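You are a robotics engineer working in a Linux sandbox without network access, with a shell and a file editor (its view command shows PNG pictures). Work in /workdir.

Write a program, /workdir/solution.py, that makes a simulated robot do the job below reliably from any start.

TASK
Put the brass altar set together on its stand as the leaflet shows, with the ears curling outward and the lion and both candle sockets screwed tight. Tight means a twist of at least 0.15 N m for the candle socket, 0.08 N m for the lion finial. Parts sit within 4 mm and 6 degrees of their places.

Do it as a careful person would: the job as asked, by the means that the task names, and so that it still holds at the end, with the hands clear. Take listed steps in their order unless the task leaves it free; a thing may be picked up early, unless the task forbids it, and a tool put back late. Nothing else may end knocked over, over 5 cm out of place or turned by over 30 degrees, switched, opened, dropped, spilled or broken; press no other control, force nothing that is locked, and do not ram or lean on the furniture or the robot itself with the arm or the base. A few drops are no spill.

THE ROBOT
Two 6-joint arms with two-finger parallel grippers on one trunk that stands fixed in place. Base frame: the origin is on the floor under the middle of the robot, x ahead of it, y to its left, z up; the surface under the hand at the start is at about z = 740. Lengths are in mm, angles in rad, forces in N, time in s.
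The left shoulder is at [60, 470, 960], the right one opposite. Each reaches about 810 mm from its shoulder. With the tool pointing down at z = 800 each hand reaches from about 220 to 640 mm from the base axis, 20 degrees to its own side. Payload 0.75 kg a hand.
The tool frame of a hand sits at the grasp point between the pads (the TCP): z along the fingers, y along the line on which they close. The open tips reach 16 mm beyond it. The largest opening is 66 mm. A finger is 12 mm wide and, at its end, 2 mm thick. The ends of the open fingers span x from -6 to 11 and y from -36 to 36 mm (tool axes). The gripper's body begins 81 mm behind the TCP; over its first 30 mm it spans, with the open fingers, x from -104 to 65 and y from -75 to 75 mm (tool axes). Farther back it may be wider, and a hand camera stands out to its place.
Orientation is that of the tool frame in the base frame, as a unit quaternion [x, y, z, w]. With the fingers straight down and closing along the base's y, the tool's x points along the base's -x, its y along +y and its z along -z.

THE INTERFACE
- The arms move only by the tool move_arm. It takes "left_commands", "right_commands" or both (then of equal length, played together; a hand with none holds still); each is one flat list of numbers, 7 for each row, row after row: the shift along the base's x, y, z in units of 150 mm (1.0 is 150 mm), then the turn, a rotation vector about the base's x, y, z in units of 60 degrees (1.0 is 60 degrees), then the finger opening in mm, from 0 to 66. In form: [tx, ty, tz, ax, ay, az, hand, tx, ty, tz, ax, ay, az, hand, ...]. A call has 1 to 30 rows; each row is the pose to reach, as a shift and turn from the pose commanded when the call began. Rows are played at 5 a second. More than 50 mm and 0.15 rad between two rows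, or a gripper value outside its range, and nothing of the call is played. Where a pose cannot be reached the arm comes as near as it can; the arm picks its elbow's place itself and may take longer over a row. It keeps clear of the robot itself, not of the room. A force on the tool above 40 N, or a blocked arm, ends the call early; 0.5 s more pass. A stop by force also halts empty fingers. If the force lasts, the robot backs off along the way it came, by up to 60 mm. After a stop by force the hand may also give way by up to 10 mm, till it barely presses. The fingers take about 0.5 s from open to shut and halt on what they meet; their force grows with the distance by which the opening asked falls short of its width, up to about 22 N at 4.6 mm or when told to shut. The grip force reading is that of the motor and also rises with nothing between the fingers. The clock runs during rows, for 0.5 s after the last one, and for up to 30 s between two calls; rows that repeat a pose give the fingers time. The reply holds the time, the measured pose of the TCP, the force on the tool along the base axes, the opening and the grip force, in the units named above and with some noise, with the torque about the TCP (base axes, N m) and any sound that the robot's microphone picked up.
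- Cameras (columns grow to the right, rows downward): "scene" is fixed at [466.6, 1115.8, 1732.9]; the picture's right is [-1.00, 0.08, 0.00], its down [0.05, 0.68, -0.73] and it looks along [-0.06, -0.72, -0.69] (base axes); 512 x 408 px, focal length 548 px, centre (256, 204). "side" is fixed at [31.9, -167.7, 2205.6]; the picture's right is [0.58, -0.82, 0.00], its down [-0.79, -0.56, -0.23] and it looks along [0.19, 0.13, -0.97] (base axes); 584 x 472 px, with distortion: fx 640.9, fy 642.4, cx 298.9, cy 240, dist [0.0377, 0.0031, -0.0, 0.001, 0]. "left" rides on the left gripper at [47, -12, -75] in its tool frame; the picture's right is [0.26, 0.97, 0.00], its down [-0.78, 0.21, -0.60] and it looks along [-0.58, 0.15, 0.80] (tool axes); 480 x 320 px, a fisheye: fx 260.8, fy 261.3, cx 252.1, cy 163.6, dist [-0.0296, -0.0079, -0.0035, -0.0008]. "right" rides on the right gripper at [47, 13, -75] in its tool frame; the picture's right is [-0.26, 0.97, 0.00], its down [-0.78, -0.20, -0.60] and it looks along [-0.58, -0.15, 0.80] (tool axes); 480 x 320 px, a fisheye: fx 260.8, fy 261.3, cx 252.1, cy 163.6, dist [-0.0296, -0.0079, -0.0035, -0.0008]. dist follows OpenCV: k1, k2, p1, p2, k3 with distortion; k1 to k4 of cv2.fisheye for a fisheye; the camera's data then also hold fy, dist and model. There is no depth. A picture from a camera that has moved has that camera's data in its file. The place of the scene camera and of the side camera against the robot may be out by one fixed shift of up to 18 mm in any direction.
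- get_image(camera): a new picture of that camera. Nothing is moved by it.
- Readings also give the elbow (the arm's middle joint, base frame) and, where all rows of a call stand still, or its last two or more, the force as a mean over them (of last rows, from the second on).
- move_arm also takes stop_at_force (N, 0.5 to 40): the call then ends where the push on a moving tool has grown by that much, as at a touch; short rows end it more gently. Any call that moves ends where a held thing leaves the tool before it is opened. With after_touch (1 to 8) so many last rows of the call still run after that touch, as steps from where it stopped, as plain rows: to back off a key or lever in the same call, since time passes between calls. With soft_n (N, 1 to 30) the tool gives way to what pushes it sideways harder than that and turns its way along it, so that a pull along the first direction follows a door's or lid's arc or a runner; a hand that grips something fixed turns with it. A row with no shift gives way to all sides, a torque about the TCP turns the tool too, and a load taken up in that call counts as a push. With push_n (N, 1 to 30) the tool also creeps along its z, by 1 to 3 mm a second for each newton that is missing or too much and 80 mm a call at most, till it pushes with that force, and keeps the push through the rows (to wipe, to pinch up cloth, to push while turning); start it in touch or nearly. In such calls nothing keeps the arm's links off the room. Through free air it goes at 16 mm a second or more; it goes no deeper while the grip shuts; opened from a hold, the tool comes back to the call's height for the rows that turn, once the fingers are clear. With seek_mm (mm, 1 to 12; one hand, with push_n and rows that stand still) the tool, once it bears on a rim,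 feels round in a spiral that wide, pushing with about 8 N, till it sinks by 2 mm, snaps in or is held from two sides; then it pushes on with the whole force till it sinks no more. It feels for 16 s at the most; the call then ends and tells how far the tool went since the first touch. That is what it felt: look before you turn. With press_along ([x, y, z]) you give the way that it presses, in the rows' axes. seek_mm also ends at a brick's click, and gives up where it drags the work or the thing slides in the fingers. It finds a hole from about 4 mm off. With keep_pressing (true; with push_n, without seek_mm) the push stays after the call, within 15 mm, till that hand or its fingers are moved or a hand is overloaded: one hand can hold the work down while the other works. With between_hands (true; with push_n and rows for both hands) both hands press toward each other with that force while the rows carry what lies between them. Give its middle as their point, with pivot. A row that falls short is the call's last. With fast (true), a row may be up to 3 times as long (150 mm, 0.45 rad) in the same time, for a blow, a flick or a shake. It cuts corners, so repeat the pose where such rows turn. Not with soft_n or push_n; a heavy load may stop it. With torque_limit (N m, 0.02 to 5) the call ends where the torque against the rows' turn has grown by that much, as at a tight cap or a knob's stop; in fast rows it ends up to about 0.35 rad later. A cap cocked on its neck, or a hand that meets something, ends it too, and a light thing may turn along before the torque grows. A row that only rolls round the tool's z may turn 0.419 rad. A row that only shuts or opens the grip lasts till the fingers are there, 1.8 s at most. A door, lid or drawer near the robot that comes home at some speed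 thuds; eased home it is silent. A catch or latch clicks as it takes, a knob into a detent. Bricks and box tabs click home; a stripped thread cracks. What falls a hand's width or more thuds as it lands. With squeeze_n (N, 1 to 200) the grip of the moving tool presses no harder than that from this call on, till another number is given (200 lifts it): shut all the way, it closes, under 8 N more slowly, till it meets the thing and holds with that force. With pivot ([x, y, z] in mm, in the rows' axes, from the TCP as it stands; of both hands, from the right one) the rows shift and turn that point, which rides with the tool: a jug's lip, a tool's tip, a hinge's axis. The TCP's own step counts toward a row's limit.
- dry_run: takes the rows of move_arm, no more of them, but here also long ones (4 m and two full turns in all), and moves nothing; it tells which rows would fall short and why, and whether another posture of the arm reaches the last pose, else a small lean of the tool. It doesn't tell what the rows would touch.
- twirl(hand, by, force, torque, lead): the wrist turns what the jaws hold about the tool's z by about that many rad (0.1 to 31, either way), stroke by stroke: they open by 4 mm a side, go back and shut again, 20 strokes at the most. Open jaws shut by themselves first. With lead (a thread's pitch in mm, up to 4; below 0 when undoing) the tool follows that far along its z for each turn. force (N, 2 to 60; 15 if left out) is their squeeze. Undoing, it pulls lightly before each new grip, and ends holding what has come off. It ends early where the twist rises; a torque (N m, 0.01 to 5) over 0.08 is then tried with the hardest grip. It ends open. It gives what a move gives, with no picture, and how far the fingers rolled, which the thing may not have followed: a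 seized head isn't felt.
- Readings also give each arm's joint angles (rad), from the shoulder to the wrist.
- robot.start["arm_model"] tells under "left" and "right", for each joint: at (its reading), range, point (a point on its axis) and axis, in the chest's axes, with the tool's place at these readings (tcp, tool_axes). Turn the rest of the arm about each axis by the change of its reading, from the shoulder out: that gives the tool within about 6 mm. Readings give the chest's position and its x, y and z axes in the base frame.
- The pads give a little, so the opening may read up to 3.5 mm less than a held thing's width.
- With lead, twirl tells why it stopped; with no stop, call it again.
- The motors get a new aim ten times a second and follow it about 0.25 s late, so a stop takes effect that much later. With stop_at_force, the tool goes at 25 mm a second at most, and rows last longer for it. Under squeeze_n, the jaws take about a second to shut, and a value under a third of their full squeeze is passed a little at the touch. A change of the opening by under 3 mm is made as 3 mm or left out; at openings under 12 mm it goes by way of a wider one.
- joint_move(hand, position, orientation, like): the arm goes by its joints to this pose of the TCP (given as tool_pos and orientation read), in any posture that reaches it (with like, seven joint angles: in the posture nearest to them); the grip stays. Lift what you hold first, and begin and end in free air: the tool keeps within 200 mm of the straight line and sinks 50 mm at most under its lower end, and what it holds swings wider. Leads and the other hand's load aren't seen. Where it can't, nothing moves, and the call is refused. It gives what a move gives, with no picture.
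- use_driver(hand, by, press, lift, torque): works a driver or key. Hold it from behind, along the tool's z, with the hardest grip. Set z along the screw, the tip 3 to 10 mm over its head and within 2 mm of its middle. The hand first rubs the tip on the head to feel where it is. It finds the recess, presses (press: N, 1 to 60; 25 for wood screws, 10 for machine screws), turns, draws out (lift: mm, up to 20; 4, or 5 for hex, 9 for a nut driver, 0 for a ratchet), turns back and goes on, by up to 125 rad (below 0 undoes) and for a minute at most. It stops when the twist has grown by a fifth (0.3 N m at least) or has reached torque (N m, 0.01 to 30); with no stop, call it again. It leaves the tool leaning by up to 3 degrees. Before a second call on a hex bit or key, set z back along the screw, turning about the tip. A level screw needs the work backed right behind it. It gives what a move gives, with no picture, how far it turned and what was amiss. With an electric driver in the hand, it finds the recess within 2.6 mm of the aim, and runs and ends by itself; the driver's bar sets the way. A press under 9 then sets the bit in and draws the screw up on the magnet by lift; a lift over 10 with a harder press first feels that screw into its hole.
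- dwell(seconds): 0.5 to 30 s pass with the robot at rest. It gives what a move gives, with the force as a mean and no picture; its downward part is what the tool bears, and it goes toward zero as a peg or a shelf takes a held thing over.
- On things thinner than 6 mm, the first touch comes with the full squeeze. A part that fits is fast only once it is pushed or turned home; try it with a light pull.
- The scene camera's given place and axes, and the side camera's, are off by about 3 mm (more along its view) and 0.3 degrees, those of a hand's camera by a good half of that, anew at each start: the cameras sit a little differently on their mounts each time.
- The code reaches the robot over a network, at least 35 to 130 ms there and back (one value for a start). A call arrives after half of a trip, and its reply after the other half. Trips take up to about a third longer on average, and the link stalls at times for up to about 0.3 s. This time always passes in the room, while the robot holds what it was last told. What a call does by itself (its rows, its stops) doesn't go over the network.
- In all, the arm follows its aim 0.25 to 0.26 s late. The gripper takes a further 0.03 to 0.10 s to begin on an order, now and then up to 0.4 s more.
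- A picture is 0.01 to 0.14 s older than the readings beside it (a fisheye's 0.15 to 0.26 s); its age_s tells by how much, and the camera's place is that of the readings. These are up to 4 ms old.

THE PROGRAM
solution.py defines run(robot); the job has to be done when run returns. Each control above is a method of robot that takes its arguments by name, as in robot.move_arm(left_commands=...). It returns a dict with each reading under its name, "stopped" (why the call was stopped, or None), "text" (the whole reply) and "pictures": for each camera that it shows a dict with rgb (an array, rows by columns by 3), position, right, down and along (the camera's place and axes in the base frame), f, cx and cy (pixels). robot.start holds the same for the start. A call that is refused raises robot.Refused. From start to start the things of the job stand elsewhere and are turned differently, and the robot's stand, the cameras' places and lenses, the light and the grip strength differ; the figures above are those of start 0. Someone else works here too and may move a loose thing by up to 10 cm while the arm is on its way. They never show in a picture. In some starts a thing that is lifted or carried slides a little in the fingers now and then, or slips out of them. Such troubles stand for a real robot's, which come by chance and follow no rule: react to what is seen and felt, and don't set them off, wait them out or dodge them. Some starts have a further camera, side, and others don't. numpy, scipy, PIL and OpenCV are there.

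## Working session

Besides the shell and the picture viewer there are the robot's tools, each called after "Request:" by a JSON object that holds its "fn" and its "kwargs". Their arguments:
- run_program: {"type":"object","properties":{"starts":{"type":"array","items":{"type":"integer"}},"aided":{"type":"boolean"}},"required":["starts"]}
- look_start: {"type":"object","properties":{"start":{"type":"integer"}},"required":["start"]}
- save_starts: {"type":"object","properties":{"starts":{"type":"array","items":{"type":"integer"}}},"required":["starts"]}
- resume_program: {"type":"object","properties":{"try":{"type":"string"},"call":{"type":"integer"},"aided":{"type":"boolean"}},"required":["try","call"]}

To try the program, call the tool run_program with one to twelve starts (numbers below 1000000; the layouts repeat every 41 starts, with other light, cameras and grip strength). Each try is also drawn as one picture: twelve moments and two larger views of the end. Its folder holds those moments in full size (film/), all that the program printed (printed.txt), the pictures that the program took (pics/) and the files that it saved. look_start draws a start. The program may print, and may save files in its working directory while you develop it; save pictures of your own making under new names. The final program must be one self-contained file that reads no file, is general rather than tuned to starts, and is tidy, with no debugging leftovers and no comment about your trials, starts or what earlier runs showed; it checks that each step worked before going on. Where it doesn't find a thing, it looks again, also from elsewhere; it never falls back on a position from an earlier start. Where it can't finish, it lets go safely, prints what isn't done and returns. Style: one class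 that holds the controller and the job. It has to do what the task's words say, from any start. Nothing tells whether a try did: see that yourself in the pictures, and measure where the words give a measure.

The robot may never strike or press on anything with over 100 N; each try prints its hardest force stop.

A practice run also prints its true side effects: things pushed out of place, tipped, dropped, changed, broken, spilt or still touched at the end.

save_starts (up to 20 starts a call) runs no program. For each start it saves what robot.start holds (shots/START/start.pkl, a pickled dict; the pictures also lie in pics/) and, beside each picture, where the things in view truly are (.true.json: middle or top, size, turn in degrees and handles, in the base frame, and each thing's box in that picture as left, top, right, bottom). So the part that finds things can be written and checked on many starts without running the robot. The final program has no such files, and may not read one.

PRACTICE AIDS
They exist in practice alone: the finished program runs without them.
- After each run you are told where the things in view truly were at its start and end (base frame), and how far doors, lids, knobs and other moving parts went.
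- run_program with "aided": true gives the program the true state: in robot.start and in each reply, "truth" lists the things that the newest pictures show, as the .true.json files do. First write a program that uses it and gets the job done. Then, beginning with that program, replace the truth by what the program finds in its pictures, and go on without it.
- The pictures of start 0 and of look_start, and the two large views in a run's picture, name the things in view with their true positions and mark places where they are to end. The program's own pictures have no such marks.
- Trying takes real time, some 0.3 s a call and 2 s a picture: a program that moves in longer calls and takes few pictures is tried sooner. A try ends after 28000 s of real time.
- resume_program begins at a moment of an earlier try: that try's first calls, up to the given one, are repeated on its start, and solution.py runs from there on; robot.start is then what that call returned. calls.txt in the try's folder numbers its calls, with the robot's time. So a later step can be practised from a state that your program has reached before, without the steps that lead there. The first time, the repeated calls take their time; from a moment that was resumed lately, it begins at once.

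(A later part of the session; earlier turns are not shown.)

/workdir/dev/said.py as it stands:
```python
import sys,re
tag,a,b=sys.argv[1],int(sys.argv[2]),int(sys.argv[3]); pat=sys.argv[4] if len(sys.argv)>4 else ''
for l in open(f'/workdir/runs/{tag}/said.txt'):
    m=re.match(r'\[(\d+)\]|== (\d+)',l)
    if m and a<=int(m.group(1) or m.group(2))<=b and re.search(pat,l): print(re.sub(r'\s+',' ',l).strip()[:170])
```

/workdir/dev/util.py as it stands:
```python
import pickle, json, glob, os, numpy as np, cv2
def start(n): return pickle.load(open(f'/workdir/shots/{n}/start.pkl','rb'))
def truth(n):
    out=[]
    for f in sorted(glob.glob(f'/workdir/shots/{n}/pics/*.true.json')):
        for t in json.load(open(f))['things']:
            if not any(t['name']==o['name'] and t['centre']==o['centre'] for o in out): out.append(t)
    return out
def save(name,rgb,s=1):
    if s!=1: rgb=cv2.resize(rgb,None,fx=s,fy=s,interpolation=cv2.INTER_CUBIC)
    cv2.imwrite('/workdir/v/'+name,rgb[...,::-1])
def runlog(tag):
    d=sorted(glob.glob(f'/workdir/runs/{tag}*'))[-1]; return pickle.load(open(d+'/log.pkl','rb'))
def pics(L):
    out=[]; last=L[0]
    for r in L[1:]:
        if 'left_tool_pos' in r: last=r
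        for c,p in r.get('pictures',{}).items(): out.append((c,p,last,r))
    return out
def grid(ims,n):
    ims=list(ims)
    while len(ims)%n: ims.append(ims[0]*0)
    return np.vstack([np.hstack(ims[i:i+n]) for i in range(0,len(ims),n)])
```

```bash
cd /workdir; sed -n 290,365p src/e_job.py; cat dev/t7.py; cd dev; python said.py 033_start132 540 640 | cut -c1-200 | head -70
```

```text
        if stale:
            self.new_stance(cam.arm)
        self.pose_camera(cam)
        things = [thing for thing in self.things if not thing.lost]
        size, count = len(self.cov), len(things) + 4
        self.cov[cam.arm.span[:18], cam.arm.span[:18]] += (0.006 * ARM_DOUBT) ** 2
        prior = block_diag(self.cov, *[self.misfit(cam, *body, 0.08 if index > 3 else 0.8)
                                       for index, body in enumerate(cam.bodies)])
        y = np.zeros(len(prior))
        y[cam.arm.span[12:15]] = turn
        wanted = [k for k, thing in enumerate(things, 4) if only is None or any(thing is other for other in only)]
        for index in wanted:
            things[index - 4].fit = None
        for reach, lenient, shrink in ((12, 0.05, (1, 0.7, 0.5)), (7, 0.15, (0.4, 0.25, 0.15)), (4, 0.3, (0.1, 0, 0))):
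            bodies, A = self.in_view(cam, things, y)
            e = visible_edges(cam, bodies, [0, 1] * with_fingers + wanted)
            if e is None:
                return
            find_edges(cam, e, reach, lenient)
            J = np.zeros((len(e.x), count, 6))
            J[np.arange(len(e.x)), e.body] = np.c_[cross(e.x, e.normal), e.normal] / e.size[:, None]
            J, spread_of = J.reshape(len(e.x), -1), prior @ A.T
            S, start = A @ spread_of, A @ y
            wide = np.minimum(np.sqrt(((J @ S) * J).sum(1)) * 1.5, 6.0)
            fellows = np.bincount(e.body)[e.body]
            worth = np.minimum(1, (60 + 0.1 * fellows) / (fellows + 1))  # the points of one body share their errors
            for share in shrink:
                sigma = np.hypot(share * wide, 0.9)
                offsets, trust = match(e, J @ (A @ y - start), sigma)
                weighted = J.T * worth * trust / sigma ** 2
                solver = np.linalg.inv(np.eye(len(S)) + weighted @ J @ S)
                y = spread_of @ (solver @ (weighted @ (offsets + J @ start)))
        self.cov -= spread_of[:size] @ solver @ weighted @ J @ spread_of[:size].T
        self.cov = (self.cov + self.cov.T) / 2
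        for arm in self.arms:
            arm.error = arm.error + y[arm.span]
        for index, thing in enumerate(things, 4):
            thing.T = thing.T @ nudge(y[thing.span])
            mine = some(e, (e.body == index) & e.marked)
            if len(mine.x) >= 12:
                gain, seen = contrast(cam, mine, bodies[index][1], 1.7 * np.median(mine.size))
                thing.fit = gain / seen if seen >= max(12, len(mine.x) / 2) else None
        if stale:
            self.new_stance(cam.arm)
        self.pose_camera(cam)

    # ------------------------------------------------------------ finding things

    def ground(self, spots):
        """The height of the table at some spots, or of the stand or, once the work has begun, the rack on it."""
        height = np.full(spots.shape[:-1], TABLE_Z)
        for thing in [self.stand] + [self.rack] * (self.room is not None):
            local = carry(inverse(thing.T), np.concatenate([spots, 0 * spots[..., :1]], -1))
            size = thing.form.mesh.V.max(0)
            height += size[2] * ((abs(local[..., :2]) < size[:2]).all(-1) & (not thing.lost))
        return height

    def table_map(self, cams, stuffs, height):
        """For each cell at a height over the ground: in how many pictures it shows the stuffs, and is in view."""
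        points = np.concatenate([GRID, self.ground(GRID)[..., None] + height], -1)
        like, free = np.zeros((2, len(cams), *GRID.shape[:2]), np.float32)
        for k, cam in enumerate(cams):
            X = carry(inverse(cam.T), points)
            uv = project(cam, X)
            free[k] = open_at(cam, uv) & (length(X) < 2.6 * (cam.T[2, 3] - TABLE_Z))
            like[k] = sum(stuff_at(cam, stuff, uv) for stuff in stuffs) * free[k]
        likely = like.sum(0) > 0.25 * free.sum(0)
        for k, cam in enumerate(cams):
            asked = likely & (free[k] > 0)
            X = carry(inverse(cam.T), points[asked])
            depth, stuff = first_hit(cam.bodies[2:], unit(X))
            free[k][asked] = (depth > length(X)) & ~np.isin(stuff, stuffs)
        return (like * free).sum(0), free.sum(0)

    def blobs(self, cams, stuffs, height, split):
        """The patches of some stuffs that no known thing accounts for, or their lobes."""
from off import *
tag,n0,n1=sys.argv[1],int(sys.argv[2]),int(sys.argv[3])
job=state(tag,n0); job.robot.old=()
class Stop(Exception): pass
orig=Off.follow
def follow(s,cams,thing,reach):
    if thing.holder and reach is not None:
        before=s.belief(); start=thing.T; carrier=s.tool(thing.holder); out=[]
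        for h in np.arange(8,-44,-4):
            s.believe(before); s.put(thing,inverse(carrier)@raised(carrier@start,h),np.minimum(0.2*reach,spread(3,1.5)),thing.holder,PADS)
            for cam in cams: s.absorb(cam,[thing])
            out.append(f'{h}:{s.borne_out(cams,thing):.2f}({(s.where(thing)-carrier@start)[2,3]:.0f})')
        s.believe(before); print('   ',s.robot.count,' '.join(out))
    orig(s,cams,thing,reach)
    if s.robot.count>=n1: raise Stop
Off.follow=follow
try:
    while True: job.attempt(job.step)
except Stop: pass
[541] hover [ 0.76 -0.16 2.19] lean 0.2
[543] lowered off [ 1.03 -0.81 1.16] lean 0.3 press 0.0 F [ 0.66 -0.47 4.54] proof 0.55
[548] left off [ 0.06 -0.14 -0.14 1.68 0.39 0.21] proof 0.49
== 548 t=1079 cpu=90 foot
[548] leg foot right cost 0.89 pitch 45.0 width 6
[551] near foot 0.74 None moved [ 0.02 -0.01 -0. 0.05 -0.08 0. ]
[553] at 0.8 0.85 off [-0.28 0.28 -0.11 0.46 -1.36 1.67]
[556] gap 5.5 of 6 moved [ 0.01 0.57 -0. ]
[558] held 0.41 in hand [-0.03 0.47 0.02 -2. 0.1 0.68] gap 5.5
[561] SETBACK the right hand was stopped short
== 562 t=1108 cpu=92 foot
[562] leg foot right cost 0.23 pitch 46.0 width 6
[565] SETBACK the right hand was stopped short
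== 566 t=1115 cpu=93 foot
[566] leg foot right cost 0.24 pitch 46.0 width 6
[569] SETBACK the right hand was stopped short
== 570 t=1122 cpu=93 foot
[570] leg foot right cost 0.23 pitch 46.0 width 6
[572] shifted foot -0.1 0.47 [ 0.35 11.68 -0.86 0.28 0.04 -0.02]
[573] SETBACK the right hand was stopped short
== 574 t=1132 cpu=94 foot
[574] leg foot right cost 0.48 pitch 57.0 width 6
[577] SETBACK the right hand was stopped short
== 578 t=1140 cpu=95 foot
[578] leg foot right cost 0.5 pitch 59.0 width 6
[581] SETBACK the right hand was stopped short
== 582 t=1146 cpu=95 foot
[582] leg foot right cost 0.53 pitch 61.0 width 6
[585] SETBACK the right hand was stopped short
== 586 t=1153 cpu=96 foot
[586] leg foot right cost 0.55 pitch 63.0 width 6
[589] SETBACK the right hand was stopped short
== 590 t=1160 cpu=96 foot
[590] leg foot right cost 0.58 pitch 65.0 width 6
[593] SETBACK the right hand was stopped short
== 594 t=1166 cpu=97 foot
[594] leg foot right cost 0.62 pitch 67.0 width 6
[597] SETBACK the right hand was stopped short
== 598 t=1172 cpu=98 foot
[598] leg foot right cost 0.64 pitch 68.0 width 6
[601] SETBACK the right hand was stopped short
== 602 t=1179 cpu=98 foot
[602] leg foot right cost 0.66 pitch 70.0 width 6
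[605] SETBACK the right hand was stopped short
== 606 t=1185 cpu=99 foot
[606] leg foot right cost 0.65 pitch 69.0 width 6
[609] SETBACK the right hand was stopped short
== 610 t=1192 cpu=99 foot
[610] leg foot right cost 0.68 pitch 71.0 width 6
[613] SETBACK the right hand was stopped short
== 614 t=1197 cpu=100 foot
[614] leg foot right cost 0.69 pitch 71.0 width 6
[617] SETBACK the right hand was stopped short
== 618 t=1204 cpu=101 foot
[618] leg foot right cost 0.7 pitch 72.0 width 6
[625] view 0.26 0.03 307.0 cos 0.69 changed [-0.17 0.01 0.22]
[627] hover [1.09 0.13 8.73] lean 1.1
[629] hover [ 3.92 -0.34 7.67] lean 1.0
[631] hover [ 3.2 -0.14 6.95] lean 1.0
[633] hover [0.46 0.21 5.96] lean 1.0
[635] shifted foot 0.25 0.49 [ 0.01 0.1 -0.65 5.95 -0.37 0.75]
[635] lowered off [ 7.42 -0.57 4.84] lean 2.0 press 0.0 F [-1.05 -3.55 14.86] proof 0.49
[637] shifted foot 0.26 0.51 [-0.11 -9.98 0.45 0.13 -0.07 -0.09]
[639] SETBACK the right hand was stopped short
== 640 t=1237 cpu=104 foot
[640] leg foot right cost 0.57 pitch 64.0 width 6
```

```bash
cd /workdir; sed -n 95,300p src/f_plan.py
```

```text
    def sway(self, arm, thing, seat, holds, starts):
        """The cost of tilting a heavy thing, which would swing in the pads, on the way from its start to a seat."""
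        tools = np.array([hold.T for hold in holds])[:, None]
        first = self.joints(arm, starts[..., None, :, :] @ tools)
        last = self.joints(arm, self.goal(seat) @ self.turns_at(seat, thing) @ tools)
        tilt = lean_of(self.tool(arm, (first + last) / 2) @ inverse(tools))
        return (thing.form.kg > HEAVY) * (tilt / (28 * DEG)) ** 2

    @staticmethod
    def grip_on(thing):
        """The hold in which a thing truly is."""
        return Rec(T=inverse(thing.T), width=thing.holder.hold.width)

    def spare_places(self, thing, count):
        """Poses at which a thing could be set down on the table."""
        form = thing.form
        cells = GRID[::2, ::2][self.bare > form.mesh.radius + 15]
        cells = cells[(cells[:, 0] > 240) & (length(cells - (400, 0)) < 520)]
        cells = cells[self.rng.permutation(len(cells))[:12 * count]]
        apart = clearance(at(*cells.T, TABLE_Z + 10), np.zeros((1, 4)), self.solids([thing]), 150.0)
        cells = cells[apart > form.footing + 22][:count]
        yaws = self.rng.uniform(0, 2 * np.pi, len(cells))
        return at(*cells.T, TABLE_Z, yaws) @ self.rng.choice(form.steady, len(cells))

    def relay_costs(self, thing, holds):
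        """Places on the table, and what each hold costs each arm there."""
        places = self.spare_places(thing, 60 if thing.form.turns > 2 else 240)
        turned = places[:, None] @ at(yaw=np.arange(thing.form.turns) * 2 * np.pi / thing.form.turns)
        costs = [self.grip_costs(arm, thing, turned, holds, 15, keep=2).min(2) for arm in self.arms]
        return places, np.stack(costs, 1)

    def swap_costs(self, thing, holds):
        """Poses in the air, and for each pair of a left and a right hold the best pose to change hands and its cost."""
        count = 1500
        poses = pose(self.rng.uniform((280, -200, 860), (560, 250, 1060), (count, 3)),
                     Rotation.from_quat(self.rng.normal(size=(count, 4))).as_rotvec())
        tools, solids = np.array([hold.T for hold in holds]), self.solids([thing])
        costs, hand = [], np.r_[GRIPPER_BALLS[::2], finger_balls(30)[::4]]
        for arm in self.arms:
            P = poses @ tools[:, None]
            cost = self.strain(arm, P)
            cost[cost > 1.5] = np.inf
            rows = np.isfinite(cost)
            space = self.free_space(P[rows], hand, solids + self.fixed_solids(arm)[:-3])
            cost[rows] += self.strain(arm, raised(P[rows], 0, 45)) + ramp(space, 35, 40)
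            costs.append(cost + 0.004 * (poses[:, 2, 3] - 860))
        balls = [np.r_[GRIPPER_BALLS + [0, 0, 0, 10], finger_balls(opening_for(hold.width)), finger_balls(hold.width)]
                 for hold in holds]
        spots = [carry(hold.T, b[:, :3]) for hold, b in zip(holds, balls)]
        total, best = np.full((2, len(holds), len(holds)), np.inf)
        for h, k in itertools.product(range(len(holds)), repeat=2):
            both = costs[0][h] + costs[1][k]
            if tools[h, :3, 2] @ tools[k, :3, 2] < 0.2 and both.min() < 3:
                apart = (cdist(spots[h], spots[k]) - balls[h][:, 3:] - balls[k][:, 3]).min()
                total[h, k], best[h, k] = both.min() + ramp(apart, 3, 10), both.argmin()
        return poses[np.where(np.isfinite(total), best, 0).astype(int)], total

    def pinches(self, arm, thing):
        """The best of many level pinches across the middle of a small lying thing, which may turn in them. They may
        be a little off the middle where the arm gets no farther."""
        points = carry(thing.T, thing.form.mesh.V)
        middle, low, high = (points.min(0) + points.max(0)) / 2, (-4, -9, 0, 0, 0), (4, 9, 4, 360 * DEG, 50 * DEG)
        ahead, side, up, yaw, pitch = self.rng.uniform(low, high, (120000, 5)).T
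        P = at(*middle, yaw) @ pose(np.c_[ahead, side, up], pitch[:, None] * [0, -1, 0]) @ DOWN @ at(-2.5, 0, -12)
        own = 1.5 + np.minimum(ahead - 2, 0) ** 2 / 6 + side ** 2 / 60 + up ** 2 / 10
        cost = self.strain(arm, P)
        rows = np.flatnonzero(np.isfinite(cost))[:5000]
        P, own, cost = P[rows], own[rows], cost[rows]
        own += ramp(clearance(P, finger_balls(66), placed(thing.form.solids, thing.T)), 0, 6)
        cost += own + self.crowding(arm, P, 66, thing, [])
        least, back = 0.75 * np.ptp(thing.form.mesh.V, axis=0).min(), inverse(thing.T)
        return [Rec(T=back @ P[k], point=carry(back, middle), width=52, least=least, cost=own[k])
                for k in np.argsort(cost)[:min(12, np.isfinite(cost).sum())]]

    def pinch_leg(self, arm, thing, places, onward):
        """The best way to pinch a lying thing and lay it down with the same side up, where it can be taken well."""
        holds, alike = self.pinches(arm, thing), places[:, 2, :3] @ thing.T[2, :3] > 0.9
        if not (holds and alike.any()):
            return Rec(cost=np.inf)
        costs = self.grip_costs(arm, thing, np.r_[thing.T[None], places[alike]][:, None], holds, 15)[..., 0]
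        costs = costs[0] + costs[1:] + onward[alike, None] + [hold.cost + self.shun(thing, arm, hold) for hold in holds]
        p, h = np.unravel_index(np.argmin(costs), costs.shape)
        return Rec(cost=costs[p, h], arm=arm, hold=holds[h], seat=spot_at(places[alike][p]))

    def slide_leg(self, thing, ends, ghosts):
        """The best way to drag a thing straight along the table, to where it can be lifted."""
        form, count = thing.form, 400
        moves = at(*self.rng.uniform(-260, 260, (2, count)), 0, self.rng.normal(0, 15, count) * DEG)
        places = about(pose(thing.T[:3, 3]), moves) @ thing.T
        ways = np.array([between(thing.T, place, np.linspace(0, 1, 16)) for place in places])
        cells = np.rint((ways[:, -1, :2, 3] - GRID[0, 0]) / (2 * CELL)).astype(int)
        space = self.free_space(ways[:, 1:], form.balls, self.solids([thing]) + ROBOT_SOLIDS).min(1)
        keep = (space > 5) & (self.bare[tuple(np.clip(cells, 0, np.array(self.bare.shape) - 1).T)] > 45)
        ways, turns = ways[keep], at(yaw=np.arange(form.turns) * 2 * np.pi / form.turns)
        holds, legs = form.drags, [Rec(cost=np.inf)]
        if not len(ways):
            return legs[0]
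        with self.supposing(ghosts):
            onward = np.min([self.grip_costs(arm, thing, ways[:, -1, None] @ turns, form.holds, 15).min(2) + end
                             for arm, end in zip(self.arms, ends)], (0, 2))
        onward += (RELAY_COST + ramp(space[keep], 5, 20) + 0.005 * length(moves[keep, :3, 3])
                   + 2 * abs(yaw_of(moves[keep])))
        for arm, turn in itertools.product(self.arms, turns):
            costs = self.grip_costs(arm, thing, ways[:, ::5] @ turn, holds, -10, limit=DRAGGING).max(2)
            costs += onward[:, None] + [hold.cost + self.shun(thing, arm, hold) for hold in holds]
            for p, h in np.argwhere(costs <= costs.min(initial=1e3))[:1]:
                legs.append(Rec(cost=costs[p, h], arm=arm, hold=holds[h], slide=(turn, ways[p, -1])))
        return min(legs, key=lambda leg: leg.cost)

    def shun(self, thing, arm, hold):
        """The cost of a grip for the times that it has failed."""
        return 0.7 * sum(entry[0] is thing and entry[1] is arm and abs(entry[2].T - hold.T)[:3, :3].max() < 0.1
                         and length(entry[2].T[:3, 3] - hold.T[:3, 3]) < 3 for entry in self.shunned)

    def plan(self, thing, seat, relay=True, ghosts=()):
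        """The cheapest way for a thing to its seat: straight, or with changes of grip on the table or in the air.
        Gives the cost and the first leg: its arm and hold, and the seat, or the pose and hold to change hands in.
        Without a seat, the thing is to go to a place on the table where it can be taken in spite of the ghosts."""
        holds = list(thing.form.holds)
        own = np.array([hold.cost for hold in holds])
        if thing.holder:
            holds.append(self.grip_on(thing))
            own, picks = np.r_[own, np.inf], np.full((2, len(holds)), np.inf)
            picks[HANDS.index(thing.holder.hand), -1], starts = 0, [self.where(thing)] * 2
        else:
            options = [self.pick_costs(arm, thing, holds) for arm in self.arms]
            picks = np.array([costs.min(1) + own for costs, _ in options])
            starts = [places[costs.argmin(1)] for costs, places in options]
        picks += [[self.shun(thing, arm, hold) for hold in holds] for arm in self.arms]
        ends, direct = np.full((2,) + picks.shape, np.inf)
        for a, arm in enumerate(self.arms if seat else ()):
            costs = self.seat_costs(arm, thing, seat, holds)
            ends[a], direct[a] = costs.min(1), picks[a] + (costs + self.sway(arm, thing, seat, holds, starts[a])).min(1)
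        a, h = np.unravel_index(np.argmin(direct), direct.shape)
        legs = [Rec(cost=direct[a, h] + 2.2 * (thing.holder.misses if thing.holder else 0), arm=self.arms[a],
                    hold=holds[h], seat=seat)]
        if relay and legs[0].cost > RELAY_COST + 1.5:
            with self.supposing(ghosts):
                places, there = self.relay_costs(thing, holds)
            poses, swaps = self.swap_costs(thing, holds)
            swaps = np.array([swaps, swaps.T]) + (RELAY_COST if seat and thing.form.kg < HEAVY else np.inf)
            way = RELAY_COST + 0.002 * length(places[:, :3, 3] - self.where(thing)[:3, 3])
            onward = ends if seat else np.zeros(ends.shape)
            for _ in range(3):
                rest = way + (there + own + onward).min((1, 2))
                by_table = there + rest[:, None, None]
                by_air = swaps + (own + onward[::-1])[:, None]
                onward = np.minimum(onward, np.minimum(by_table.min(0, initial=np.inf), by_air.min(2)))
            if len(places):
                p, a, h = np.unravel_index(np.argmin(by_table + picks), by_table.shape)
                legs.append(Rec(cost=by_table[p, a, h] + picks[a, h], arm=self.arms[a], hold=holds[h],
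                                seat=spot_at(places[p])))
            a, h, k = np.unravel_index(np.argmin(by_air + picks[..., None]), by_air.shape)
            legs.append(Rec(cost=by_air[a, h, k] + picks[a, h], arm=self.arms[a], hold=holds[h],
                            swap=(poses[(h, k)[::1 - 2 * a]], holds[k])))
            awkward = not (thing.holder or thing.seat) and picks.min() > 2
            if awkward and thing.form.kg > HEAVY:
                legs.append(self.slide_leg(thing, own + onward, ghosts))
            elif awkward and lean_of(thing.T) > 1:
                legs += [self.pinch_leg(arm, thing, places, rest) for arm in self.arms]
        return min(legs, key=lambda leg: leg.cost)

    def best_stroke(self, seat):
        """The arm, the hold and the falling yaws, 5 degrees apart, of the best stroke for screwing a part."""
        thing, holds, options = seat.thing, seat.thing.form.thread.holds, []
        yaws = -np.arange(144) * 5 * DEG
        places = pose(thing.T[:3, 3]) @ at(yaw=yaws)
        for arm in self.arms:
            costs = self.grip_costs(arm, thing, places[None, :72], holds, -10, self.bases_of(seat), 72)
            for hold, cost in zip(holds, np.tile(costs[0], 2)):
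                smooth = np.r_[False, abs(np.diff(self.joints(arm, places @ hold.T), axis=0)).max(1) < 16 * DEG]
                for limit in (1.5, 2.5, 4.0):
                    first = 0
                    for k in range(144):
                        if cost[k] > limit or not smooth[k]:
                            first = k + 1
                        elif k - first >= 8:
                            effort = 30 / (k - first) + 0.35 * limit + 2 * hold.cost
                            options.append((effort, arm, hold, yaws[first:k + 1]))
        if not options:
            raise RuntimeError(f"no hand can turn the {thing.kind}")
        return min(options, key=lambda option: option[0])[1:]

    def level_ways(self, arm, q):
        """Stops on some ways to these joint angles along which the tool only turns about the upright."""
        start, end = self.tool(arm), self.tool(arm, q)
        yaw, shares, ways = yaw_of(end @ inverse(start)), np.linspace(0, 1, 10), []
        for turn, a, b in itertools.product((yaw, yaw - 2 * np.pi * np.sign(yaw)), *[(0, 25, 50, 90, 140)] * 2):
            spots = np.linspace(start[:3, 3] + a * UP, end[:3, 3] + b * UP, len(shares))
            ways.append(self.joints(arm, pose(spots) @ at(yaw=turn * shares) @ pose(-start[:3, 3]) @ start))
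        return ways

    def route(self, arm, q, opening):
        """The shortest of some ways to these joint angles that keeps clear of everything, and its room to spare.
        An empty hand keeps high; a load stays low, and a heavy one, which would swing in the pads, upright."""
        heavy = arm.held and arm.held.form.kg > HEAVY
        balls = np.r_[GRIPPER_BALLS, finger_balls(arm.gap if arm.held else max(opening, arm.gap))]
        if arm.held:
            balls = np.r_[balls, np.c_[carry(arm.held.T, arm.held.form.balls[:, :3]), arm.held.form.balls[:, 3]]]
        solids, lift = self.solids() + self.fixed_solids(arm), np.array([0, -1, 0.15, 0, 0.85, 0]) * DEG
        ways = [[arm.q + a * lift, q + b * lift] for a, b in itertools.product((0, 3, 6, 10, 15, 22, 30), repeat=2)]
        ways += [[end + self.rng.uniform(0, 35) * lift + self.rng.normal(0, size, 6) * [4, 6, 12, 10, 15, 15] * DEG
                  for end in (arm.q, q)] for size in np.linspace(0.3, 2, 120)]
        ways += self.level_ways(arm, q) if heavy else []
        ways = [np.array([arm.q, *np.clip(way, *ROOMY), q]) for way in ways]
```

```bash
cd /workdir; ls runs/033_start132 | head -30; ls runs/033_start132/pics 2>/dev/null | wc -l; sed -n 365,545p src/e_job.py | grep -n "def borne_out" -A32; cat src/d_parts.py | sed -n 60,172p
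```

```text
calls.txt
film
film.png
log.pkl
pics
printed.txt
said.txt
solution.py
state_100.z
state_123.z
state_156.z
state_182.z
state_204.z
state_213.z
state_225.z
state_234.z
state_247.z
state_275.z
state_38.z
state_521.z
state_548.z
state_562.z
state_566.z
state_570.z
state_574.z
state_578.z
state_582.z
state_586.z
state_590.z
state_594.z
374
71:    def borne_out(self, cams, thing):
72-        return np.mean([support(self.pose_camera(cam, thing), thing.form.mesh, self.where(thing)) for cam in cams])
73-
74-    def set_down(self, thing, T, doubt):
75-        """Notes that a thing rests at a pose, to within so many mm sideways."""
76-        upright = lean_of(T) < 0.1
77-        yaw = 0.01 if upright and thing.form.turns > 2 else min(2 * doubt / thing.form.mesh.radius / DEG, 8)
78-        tilt = 0.15 if upright else 4
79-        self.put(thing, T, spread((tilt, tilt, yaw), (doubt, doubt, 0.15 if upright else 1.0)), frame=pose(T[:3, 3]))
80-
81-    def fill_rack(self, cams):
82-        """Finds which way round the rack stands and what stands in its slots."""
83-        views = self.best_views([self.pose_camera(cam) for cam in cams], carry(self.rack.T, (0, 0, 50)), 5)
84-        options = []
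85-        for R in (self.rack.T, self.rack.T @ at(yaw=np.pi)):
86-            found = []
87-            for kind, x in RACK_SLOTS:
88-                slot = R @ at(x, 0, RACK_FLOOR)
89-                if any(not t.lost and length(self.where(t)[:3, 3] - slot[:3, 3]) < 5 for t in self.all_of(kind)):
90-                    found.append((slot, 1.0, slot, None))
91-                    continue
92-                found.append(max((best_pose(views, KINDS[kind].mesh, slot @ at(yaw=yaw), slot, spread(1, (3, 3, 0)),
93-                                            self.rng, 2, 60) + (slot @ at(yaw=yaw), kind) for yaw in (0, np.pi)),
94-                                 key=lambda entry: entry[1]))
95-            options.append((sum(entry[1] for entry in found), found))
96-        for _, score, slot, kind in max(options, key=lambda option: option[0])[1]:
97-            thing = next((t for t in self.all_of(kind) if t.lost), None)
98-            if thing and score > 0.2:
99-                self.put(thing, slot, spread((2, 2, 3 if kind == "ear" else 0.01), (2, 2, 0.2)), frame=slot)
100-
101-    def stand_spot(self, cams):
102-        """The pose at which the stand covers the most wood and felt, if there is any."""
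103-        shown, seen = self.table_map([self.pose_camera(cam) for cam in cams], (WOOD, RED), STAND_TOP)
FINGERS = [mesh([loft([[(x1, s * y1, z), (x0, s * y1, z), (x0, s * y0, z), (x1, s * y0, z)][::s]
                       for z, x0, x1, y0, y1 in FINGER_RINGS], DARK)]) for s in (1, -1)]
ANY_PITCH = (-90, -75, -60, -45, -30, -15, 0, 15, 30, 45, 60, 75, 90)

KINDS = {
    "stand": part(
        [boxy([(1, 1, 11), (190, 58, 11), (190, 58, STAND_TOP), (175, 41, STAND_TOP)], WOOD, capped=False),
         boxy([(97, 54, STAND_TOP), (43.2, 32.2, STAND_TOP), (43.2, 32.2, STAND_FLOOR), (1, 1, STAND_FLOOR)],
              [WOOD, WOOD, RED], capped=False)]
        + [turned([(52, STAND_TOP), (37.4, STAND_TOP), (37.4, STAND_FLOOR), (1, STAND_FLOOR)], [WOOD, WOOD, RED], 48,
                  at(x), False) for x in (-STICK_X, STICK_X)],
        [solid(190, 58, 0, STAND_TOP)], turns=2),
    "rack": part([boxy([(100, 30, 0), (100, 30, 24)], PINE)], [solid(100, 30, 0, 24)], turns=2),
    "burner": part(
        [boxy([(41.1, 30.2, 0), (41.1, 30.2, 9)]),
         boxy([(29.9, 16.9, 34.8, 11.9), (42.2, 30.8, 36.6, 15.5), (50.6, 33.1, 53.4, 21), (52.8, 36.4, 62.8, 22.5),
               (49.6, 33.7, 73, 21.3), (38.5, 26.1, 87.7, 16.8), (38.6, 26.2, 97.3, 16.2), (40.2, 27.6, 100.9, 17.3),
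               (40.6, 28, 102.6, 18.7), (35.9, 25, 102.7, 16.2), (34.8, 24.6, 86.4, 14.6)])]
        + [boxy([(9, 7.8, 54.3), (9, 7.8, 76.9), (5.5, 4.7, 76.9), (5.5, 4.7, 60)], place=at(x)) for x in (-59.2, 59.2)]
        + [turned([(5.2, 9), (5.2, 35)], n=12, place=at(x, y)) for x in (-30, 30) for y in (-20, 20)],
        [solid(41, 30, 0, 40), solid(53, 36.5, 36, 78, 21), solid(41, 28, 78, 103, 16), solid(68, 8, 54, 77)],
        0.5, 2, grips((0, 0, 95), 56, (-55, -45, -30, -15, 0, 15, 30, 45, 55, 65), bite=6),
        drags=[hold for z, pitch in ((95, 0), (95, 20), (95, 35), (98, 43), (101, 50), (103, 60))
               for hold in grips((37.5, 0, z), 5, {pitch, -pitch}, (90, 270), 9, 1.0 + (z - 95) / 5)]
        + grips((61, 0, 67), 16, (30, 45, 60, 75), (180,), 11, 1.0)
        + grips((64, 0, 67), 16, (45, 52, 60, 68, 75), (167, 193), 11, 1.8)),
    "ear": part(
        [loft([[(x1, 3.8, z1), (x0, 3.8, z0), (x0, -3.8, z0), (x1, -3.8, z1)] for x0, z0, x1, z1 in EAR_BAND], BRASS)],
        [solid(10, 4, 0, 66, x=4), solid(13, 4, 66, 85, x=16)],
        0.06, 1, grips((6.5, 0, 55), 7.5, ANY_PITCH, (0, 180), 8) + grips((10, 0, 69), 7.5, ANY_PITCH, (0, 180), 8, 0.7)
        + grips((4, 0, 29), 7.5, (-135, -110, -90, -70, 70, 90, 110, 135), (0, 180), 8, 0.3)
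        + grips((7, 0, 52), 11.5, (-120, -105, -90, -75, -60, 60, 75, 90, 105, 120), (90, 270), 14, 1.5),
        [(0, 90), (0, -90), (-18.9, 0), (11.7, 180)], stands=False),
    "lid": part(
        [boxy([(35, 23, 0, 14.8), (35, 23.5, 5.9, 13), (39.6, 27.2, 6, 17.3), (40.6, 28.1, 15.8, 18.6),
               (35.4, 23.9, 20.3, 14.4), (27.4, 19.2, 28.4, 12), (13.2, 11.9, 33.9, 6.7)]),
         turned([(2.1, 30), (2.1, 42.6)], STEEL, 12)],
        [solid(41, 28, 0, 19, 16), solid(29, 20, 19, 33, 12), drum(3, 33, 43)],
        0.12, 2, grips((0, 0, 13.5), 56, (-45, -30, -15, 0, 15, 30, 45, 55), bite=12)
        + grips((0, 0, 40), 4, (-45, -30, 0, 30, 45, 60), range(0, 180, 20), 14, 2.0)),
    "lion": part(
        [turned([(3.5, 4), (3.8, 0), (13.8, 0), (13.8, 9.5)]), blob((-3.5, 0, 18.7), (12.1, 9, 7.8), 1.6),
         blob((3.4, 0, 25.5), (8.7, 8.6, 9.1)), blob((4.2, 0, 37.5), (9.5, 9.6, 11.5), -2.4),
         blob((12.5, 0, 36.9), (5.7, 5, 4.1)), blob((-12.5, 0, 28.6), (3.8, 3.7, 10.6))]
        + [blob((5.2, y, 48.1), (2.3, 2.3, 2.3)) for y in (-7.8, 7.8)]
        + [loft([circle(2.5, 9.5, 12) + (10.9, y, 0), circle(2.5, 27, 12) + (7.9, y, 0)], BRASS) for y in (-6.1, 6.1)],
        [drum(14, 0, 10), solid(17, 10, 10, 50, 9, x=1)],
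        0.08, 1, grips((0, 0, 6), 27.6, (-135, -110, -90, -75, -60, -50, -40, -32, 32, 40, 50, 60, 75, 90, 110, 135),
                       (60, 75, 90, 105, 120, 240, 255, 270, 285, 300), 10)
        + grips((0, 0, 5.5), 26, (-45, -30, -15, 0, 15, 30, 45, 60), (-22.5, 22.5, 157.5, 202.5), 12.5),
        [(7.5, 90), (7.5, -90)],
        thread=threaded(6, (0.21, 0.15), (11, 14), 5.5, 27, 12.5, np.array([-22.5, 22.5]) * DEG)),
    "foot": part(
        [turned([(35, 0), (36, 8.5), (32, 8.7), (32.5, 12.1), (27.2, 15.4), (19, 21.6), (12.6, 29.4), (12.2, 35.7),
                 (13.2, 37.6), (14.3, 40), (13.4, 41.8)], n=48), turned([(2.8, 38), (2.8, ROD_TOP)], STEEL, 16)],
        [drum(36, 0, 14), drum(22, 14, 24), drum(14.5, 24, 42), drum(3, 42, 164)],
        0.3, 24, grips((0, 0, 100), 6, ANY_PITCH, bite=8) + grips((0, 0, 37), 27, ANY_PITCH, bite=10)
        + grips((0, 0, 125), 6, (-75, -68, -60, 60, 68, 75), bite=11, cost=0.5), [(11.4, 0)]),
    "baluster": part(
        [bored([(13.4, 0), (14.7, 1.9), (17.5, 6.3), (19.8, 12.2), (20.5, 17.1), (19.2, 23.9), (16.8, 29.1),
                (12.6, 36.5), (11.9, 42.1), (12.5, 46)])],
        [drum(20.5, 0, 30), drum(14, 30, 46)],
        0.15, 24, grips((0, 0, 20), 41, ANY_PITCH, bite=8) + grips((0, 0, 41), 25, ANY_PITCH, bite=10), [(10, 0)]),
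    "catcher": part(
        [bored([(11.9, 0), (19.6, 3), (31.1, 8.2), (42.4, 12.2), (42.7, 13.3), (30, 9.1), (18, 6), (10.2, 6.6),
                (10.4, 22.6), (12, 25.1), (12.6, 26)], n=48)],
        [drum(20, 0, 7), drum(43, 7, 13.5), drum(12.6, 13, 26)],
        0.12, 24, grips((0, 0, 20), 23, (-45, -30, -15, 0, 15, 30, 45, 55), bite=10)),
    "sleeve": part(
        [bored([(12.4, 0), (12.5, 3.6), (9.2, 7.8), (9.8, 16.5), (11.9, 19.7), (9.1, 25.1), (10.3, 32.6),
                (11.8, 36.3), (12.5, 40)])],
        [drum(12.5, 0, 40)], 0.06, 24, grips((0, 0, 24), 23, ANY_PITCH, bite=8), [(0, 0)]),
    "socket": part(
        [turned([(12.4, 0), (13.4, 11.8), (12.3, 13.5), (13.1, 29.6), (15.2, 31.6), (15.6, 32), (10.3, 32),
                 (10.3, 15)])],
        [drum(13.5, 0, 29), drum(15.6, 29, 32)], 0.06, 24, grips((0, 0, 19), 27, ANY_PITCH, bite=9), [(-4, 0)],
        thread=threaded(4, (0.25, 0.17), (10, 25), 20, 28, 11, purchase=0.0125)),
    "candle": part(
        [turned([(7.8, 0), (7.8, 65.6), (3.1, 71.9)], RED, 24)],
        [drum(8, 0, 76)], 0.015, 24,
        grips((0, 0, 52), 16, ANY_PITCH, bite=8)
        + grips((0, 0, 31), 16, (-105, -90, -75, -60, 60, 75, 90, 105), bite=8), [(0, 0)]),
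}
RACK_SLOTS = [("candle", -80), ("ear", -32.3), ("ear", 23.6), ("candle", 80)]
RACKED = ("ear", "candle")
RACK_FLOOR = 5.0


def spot_at(T):
    """A place on the table, as a seat."""
    return Rec(base=None, T=T, rise=0.0, play=2.0, rest=0.0, snug=False)


def seats_on(stand):
    """The parts' places in the leaflet's order. A part enters its seat from rise above it, has some play there, and
    stays at rest above it until it is screwed down. A snug one has to be pressed home."""
    def seat(kind, base, T, rise, play, rest=0.0, snug=False):
        seats.append(Rec(kind=kind, base=base, T=T, rise=rise, play=play, rest=rest, snug=snug, thing=None,
                         turn=np.eye(4), turned=0.0, run=0.0, done=False))
        return seats[-1]

    seats, ground = [], Rec(thing=stand, base=None, done=True)
    burner = seat("burner", ground, at(z=STAND_FLOOR), 6.8, 1.5)
    for yaw in (0, np.pi):
        seat("ear", burner, at(yaw=yaw) @ at(59.2, 0, 58.8), 18.2, 0.8)
    seat("lion", seat("lid", burner, at(z=96.4), 6.2, 1.0), at(z=34.6, yaw=5 * DEG), 8.0, 0.6, 6.2)
    feet = [seat("foot", ground, at(x, 0, STAND_FLOOR), 6.8, 1.0) for x in (-STICK_X, STICK_X)]
    for kind, z in (("baluster", 41.8), ("catcher", 87.8), ("sleeve", 113.8)):
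        for foot in feet:
            seat(kind, foot, at(z=z), ROD_TOP - z, 0.8)
    for socket in [seat("socket", foot, at(z=153.8), ROD_TOP - 153.8, 0.6, 3.8) for foot in feet]:
        seat("candle", socket, at(z=15), 17, 1.2, snug=True)
    return seats
```

```bash
cd /workdir; cat dev/off.py; cat dev/sh.py; cat dev/wrap.py
```

```text
import sys; sys.path[:0]=['/workdir/build','/workdir/dev']
from prog import *
from util import save, grid, truth, start
import glob, zlib
exec(open('/workdir/dev/wrap.py').read().split('def run(')[0])
NAMES={'altar stand':'stand','candlestick foot':'foot','brass baluster':'baluster','wax catcher':'catcher','brass sleeve':'sleeve','altar candle':'candle','brass incense burner':'burner','burner ear':'ear','burner lid':'lid','candle socket':'socket','lion finial':'lion'}
def folder(tag): return sorted(glob.glob(f'/workdir/runs/{tag}*'),key=len)[0] if not os.path.isdir(f'/workdir/runs/{tag}') else f'/workdir/runs/{tag}'
def log(tag):
    calls={}; seen={}
    with open(folder(tag)+'/log.pkl','rb') as f:
        while True:
            try: r=pickle.load(f)
            except Exception: break
            if r[0]=='call': calls[r[1]]=r[2:]
            else: seen[r[1]]=r[2:]
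    return calls,seen
def unpack(r):
    r=dict(r); r['pictures']={c:{**p,'rgb':cv2.imdecode(p['rgb'],1)} for c,p in r['pictures'].items()}; return r
class Replay:
    Refused=RuntimeError
    def __init__(s,calls,count=0): s.calls=calls; s.count=count; s.start=unpack(calls[min(calls)][2]); s.clock=0
    def __getattr__(s,name):
        if name in('f','old'): raise AttributeError
        def call(**k):
            s.count+=1; assert s.calls[s.count][0]==name,(s.count,name); return unpack(s.calls[s.count][2])
        return call
class Off(Dev):
    def mark(s,*a): pass
def state(tag,n):
    job=Off.__new__(Off); job.restore(zlib.decompress(open(f'{folder(tag)}/state_{n}.z','rb').read())); job.robot=Replay(log(tag)[0],n); return job
def surveyed(tag):
    job=Off(Replay(log(tag)[0])); return job,job.survey()
def compare(job,tr):
    st=job.things[0]; ts=[t for t in tr if t['name']=='altar stand'][0]
    d=np.array(ts['centre'])[:2]-st.T[:2,3]; out=f'shift {d.round(1)} dyaw {wrap(ts["yaw"]-yaw_of(st.T)/DEG,180):.2f} '
    for t in job.things[1:]:
        if t.lost: out+=f' {t.kind}:LOST'; continue
        c=[x for x in tr if NAMES[x['name']]==t.kind]
        if not c: continue
        V=t.form.mesh.V; mid=carry(job.where(t),(V.min(0)+V.max(0))/2)
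        e=min((np.array(x['centre'])[:2]-mid[:2]-d for x in c),key=length)
        out+=f' {t.kind[:3]}:{length(e):.1f}'
    return out
def overlay(p,bodies,s=2,colors=None):
    cam=read_camera(p); im=cv2.resize(np.array(p['rgb']),None,fx=s,fy=s,interpolation=cv2.INTER_CUBIC)
    e=visible_edges(cam,bodies,range(len(bodies)),2.5)
    if e is not None:
        for (u,v),b in zip(e.uv,e.body):
            cv2.circle(im,(int((u+.5)*s*4),int((v+.5)*s*4)),2 if s<3 else 4,(0,255,0) if bodies[b][0] in FINGERS[:0] or any(bodies[b][0] is f for f in FINGERS) else (255,0,255),-1,shift=2)
    return im
def shot(L,n,s=2,before=False,plain=False):
    calls,seen=L; p=list(unpack(calls[n][2])['pictures'].values())[0]
    if plain or n not in seen: im=cv2.resize(np.array(p['rgb']),None,fx=s,fy=s,interpolation=cv2.INTER_CUBIC)
    else:
        hand,T,F,th=seen[n]
        im=overlay(p,list(zip(FINGERS*2,F))+[(KINDS[k].mesh,b if before else a) for k,b,a,fit,held in th if b is not None or not before],s)
    cv2.putText(im,str(n),(5,18),0,.6,(255,255,0),2); return im
def topview(job,s=4):
    h=(job.room<1).sum(2)*8; im=np.zeros(h.shape+(3,),np.uint8); im[...,1]=np.clip(job.bare,0,60)*1.5+30*(job.bare>0); im[...,0]=np.clip(h*0.7+60*(h>0),0,255)
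    im=cv2.resize(im,None,fx=s,fy=s,interpolation=cv2.INTER_NEAREST)
    for t in job.things:
        if t.lost: continue
        P=carry(job.where(t),t.form.mesh.V); uv=((P[:,:2]-GRID[0,0])/8+.5)[:,::-1]*s
        cv2.polylines(im,[cv2.convexHull(uv.astype(np.int32))],True,(255,255,0),1)
    return np.ascontiguousarray(im[::-1,::-1])
PAL=np.array([(0,0,0),(255,220,0),(120,60,20),(255,0,0),(255,170,140),(60,60,60),(0,160,160),(0,0,255)])
def classes(cam): return np.clip(np.tensordot(cam.stuff/255,PAL,(0,0)),0,255).astype(np.uint8)
import re
def notes(r): return [l[:220] for l in r['text'].split('\n') if not re.match(r'(left|right)(_| joints allow)|clock|chest',l)]
def qof(r,h): return np.array(r[h+'_joint angles'])[JOINTS]*SENSE[h]
from off import *
L=log(sys.argv[1]); args=sys.argv[2:]; s=1; cols=4; kw={}
ns=[]
for a in args:
    if a.startswith('s='): s=float(a[2:])
    elif a.startswith('c='): cols=int(a[2:])
    elif a in('plain','before'): kw[a]=True
    elif '-' in a: lo,hi=map(int,a.split('-')); ns+=[n for n in L[0] if lo<=n<=hi and L[0][n][0]=='get_image']
    else: ns.append(int(a))
save('a.png',grid([shot(L,n,s,**kw) for n in ns],cols))
import pickle, time, os, sys, traceback, copy
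np.set_printoptions(precision=2, suppress=True, linewidth=200)
RESUME, SAID, BEGUN, WALL, DROPS, NOSCREW = None, sys.stdout, time.time(), 7000, (), False


def pack(reply):
    r = dict(reply)
    r['pictures'] = {c: {**p, 'rgb': cv2.imencode('.png', np.asarray(p['rgb']))[1]} for c, p in reply.get('pictures', {}).items()}
    return r


class Logged:
    def __init__(s, robot):
        s.robot, s.start, s.Refused, s.count, s.wall = robot, robot.start, robot.Refused, 0, 0.0
        s.f = open('log.pkl', 'wb'); s.truth = {}; s.clock = 0; s.old = {}
        s.put('start', {}, robot.start)

    def put(s, name, k, r):
        pickle.dump(('call', s.count, name, k, pack(r)), s.f); s.f.flush()
        s.clock = r.get('clock', s.clock)
        if r.get('truth'): s.truth = r['truth']

    def __getattr__(s, name):
        def call(**k):
            t = time.time(); s.count += 1
            if s.count in s.old:
                assert s.old[s.count][0] == name, (s.count, name)
                r = dict(s.old[s.count][2]); r['pictures'] = {c: {**p, 'rgb': cv2.imdecode(p['rgb'], 1)} for c, p in r['pictures'].items()}
                s.put(name, k, r)
                return r
            r = getattr(s.robot, name)(**k); s.wall += time.time() - t
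            s.put(name, k, r)
            return r
        return call


class Dev(AltarJob):
    def state(s):
        d = {k: v for k, v in vars(s).items() if k not in ('robot',)}
        forms = [t.form for t in s.things]
        for t in s.things: t.form = None
        b = pickle.dumps(d)
        for t, f in zip(s.things, forms): t.form = f
        return b

    def restore(s, b):
        vars(s).update(pickle.loads(b))
        for t in s.things: t.form = KINDS[t.kind]
        s.stand, s.rack = s.things[:2]
        for a in s.arms: vars(a).setdefault('misses', 0); vars(a).setdefault('first_gap', a.gap)
        for seat, new in zip(s.seats, seats_on(s.stand)):
            for k, v in vars(new).items(): vars(seat).setdefault(k, v)
            seat.T = new.T

    def mark(s, tag, *more):
        import zlib
        print(f'== {s.robot.count} t={s.robot.clock:.0f} cpu={time.process_time():.0f} {tag}', file=SAID, flush=True)
        if time.time() - BEGUN > WALL and tag != 'end': raise TimeoutError
        open(f'state_{s.robot.count}.z', 'wb').write(zlib.compress(s.state(), 1))

    def say(s, *a):
        if s.robot.count + 1 in getattr(s.robot, 'old', ()): return
        print(f'[{s.robot.count}]', *a, file=SAID, flush=True)

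    def screw(s, seat):
        if NOSCREW: seat.done = True
        else: super().screw(seat)

    def travel(s, arm, q, opening=None):
        t, dropped = arm.held, vars(s).setdefault('dropped', set())
        if t and t.kind in DROPS and t.kind not in dropped and arm.hold.width != 52:
            dropped.add(t.kind)
            far = np.random.default_rng(s.robot.count).choice([0, 0, 30, 50, 80])
            stops = np.array([arm.q, *s.route(arm, q, 0)[1]])
            way = np.concatenate([np.linspace(a, b, 60) for a, b in zip(stops, stops[1:])])
            k = np.argmax(length(s.tool(arm, way)[:, :3, 3] - s.tool(arm)[:3, 3]) >= far)
            if far and k: s.swing(arm, [way[k // 2], way[k]], 24.0)
            s.say('DROP', t.kind, far, s.where(t)[:3, 3], 'lean', round(lean_of(s.where(t)) / DEG))
            s.fingers(arm, min(arm.gap + 10, 66))
            s.robot.dwell(seconds=0.5)
            s.fingers(arm, 0)
            s.say('STILL HELD', arm.gap)
            raise RuntimeError('still held')
        super().travel(arm, q, opening)

    def picture(s, arm):
        cam = super().picture(arm); cam.call = s.robot.count
        return cam

    def absorb(s, cam, *a, **k):
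        before = [(None if t.lost else inverse(s.pose_camera(cam).T) @ s.where(t)) for t in s.things]
        out = super().absorb(cam, *a, **k)
        if hasattr(s.robot, 'f'):
            pickle.dump(('seen', getattr(cam, 'call', 0), cam.arm.hand, cam.T, [T for _, T in cam.bodies[:4]],
                         [(t.kind, b, inverse(cam.T) @ s.where(t), t.fit, t.holder is not None) for t, b in zip(s.things, before) if not t.lost]), s.robot.f)
        return out


def run(robot):
    global SAID, BEGUN
    t0, SAID = time.time(), open('said.txt', 'w')
    BEGUN = t0
    robot = Logged(robot)
    if RESUME:
        import zlib
        job = Dev.__new__(Dev); job.robot = robot; robot.count = RESUME[1]
        if len(RESUME) > 2:
            with open(f'/workdir/runs/{RESUME[2]}/log.pkl', 'rb') as f:
                while RESUME[3] not in robot.old:
                    r = pickle.load(f)
                    if r[0] == 'call': robot.old[r[1]] = r[2:]
        job.restore(zlib.decompress(open(f'/workdir/runs/{RESUME[0]}/state_{RESUME[1]}.z', 'rb').read()))
    else:
        job = Dev(robot)
    try:
        job.work()
    except Exception:
        print(traceback.format_exc()[-500:])
    job.mark('end')
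    print(f'wall {time.time() - t0:.0f} in calls {robot.wall:.0f}')
```

```bash
cd /workdir/dev; export OMP_NUM_THREADS=1; python sh.py 033_start132 551 553 558 572 s=1.5 c=2; sed -n 1,162p ../src/b_see.py | grep -n "def support" -A28
```

```text
122:def support(cam, shape, T):
123-    """How well a picture bears out a mesh at a pose: the mean log odds, against chance, that it has its edges there."""
124-    e = visible_edges(cam, [(shape, inverse(cam.T) @ T)] + cam.bodies, [0], 2.0)
125-    if e is None:
126-        return 0.0
127-    find_edges(cam, e, 8, 0.3)
128-    near = (e.scores * np.exp(-0.5 * (e.offsets / 0.9) ** 2)).max(1)
129-    return np.log((near + 0.08) / (0.14 * e.scores.sum(1) + 0.08)).sum() / max(len(near), 30)
130-
131-
132-def contrast(cam, e, poses, gap):
133-    """For poses of a body in the camera's frame: the sum over its outline of its stuff inside less its stuff
134-    outside, and how many points of the outline are open to view."""
135-    inside, outside = (project(cam, carry(poses, e.x + e.normal * side)) for side in (-(min(gap, 3.0) + gap) / 2, gap))
136-    seen = open_at(cam, inside) & (sample(cam.valid, outside) == 255)
137-    return ((stuff_at(cam, e.inner, inside) - stuff_at(cam, e.inner, outside)) * seen).sum(-1), seen.sum(-1)
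138-
139-
140-def best_pose(cams, shape, T, frame, reach, rng, rounds=4, tries=250):
141-    """The pose of a mesh, within a reach of twists in a frame, whose outline suits the pictures best; its score."""
142-    score = 0.0
143-    for k in range(rounds):
144-        twists = rng.uniform(-1, 1, (tries, 6)) * reach * 0.45 ** k
145-        twists[0] = 0
146-        poses = about(frame, nudge(twists)) @ T
147-        lever = length(carry(T, shape.middle) - frame[:3, 3]) + shape.radius / 2
148-        coarse = (reach[:3].max() * lever + reach[3:].max()) * 0.45 ** k / 6
149-        total, seen, count = 0.0, 0.0, 0
150-        for cam in cams:
```

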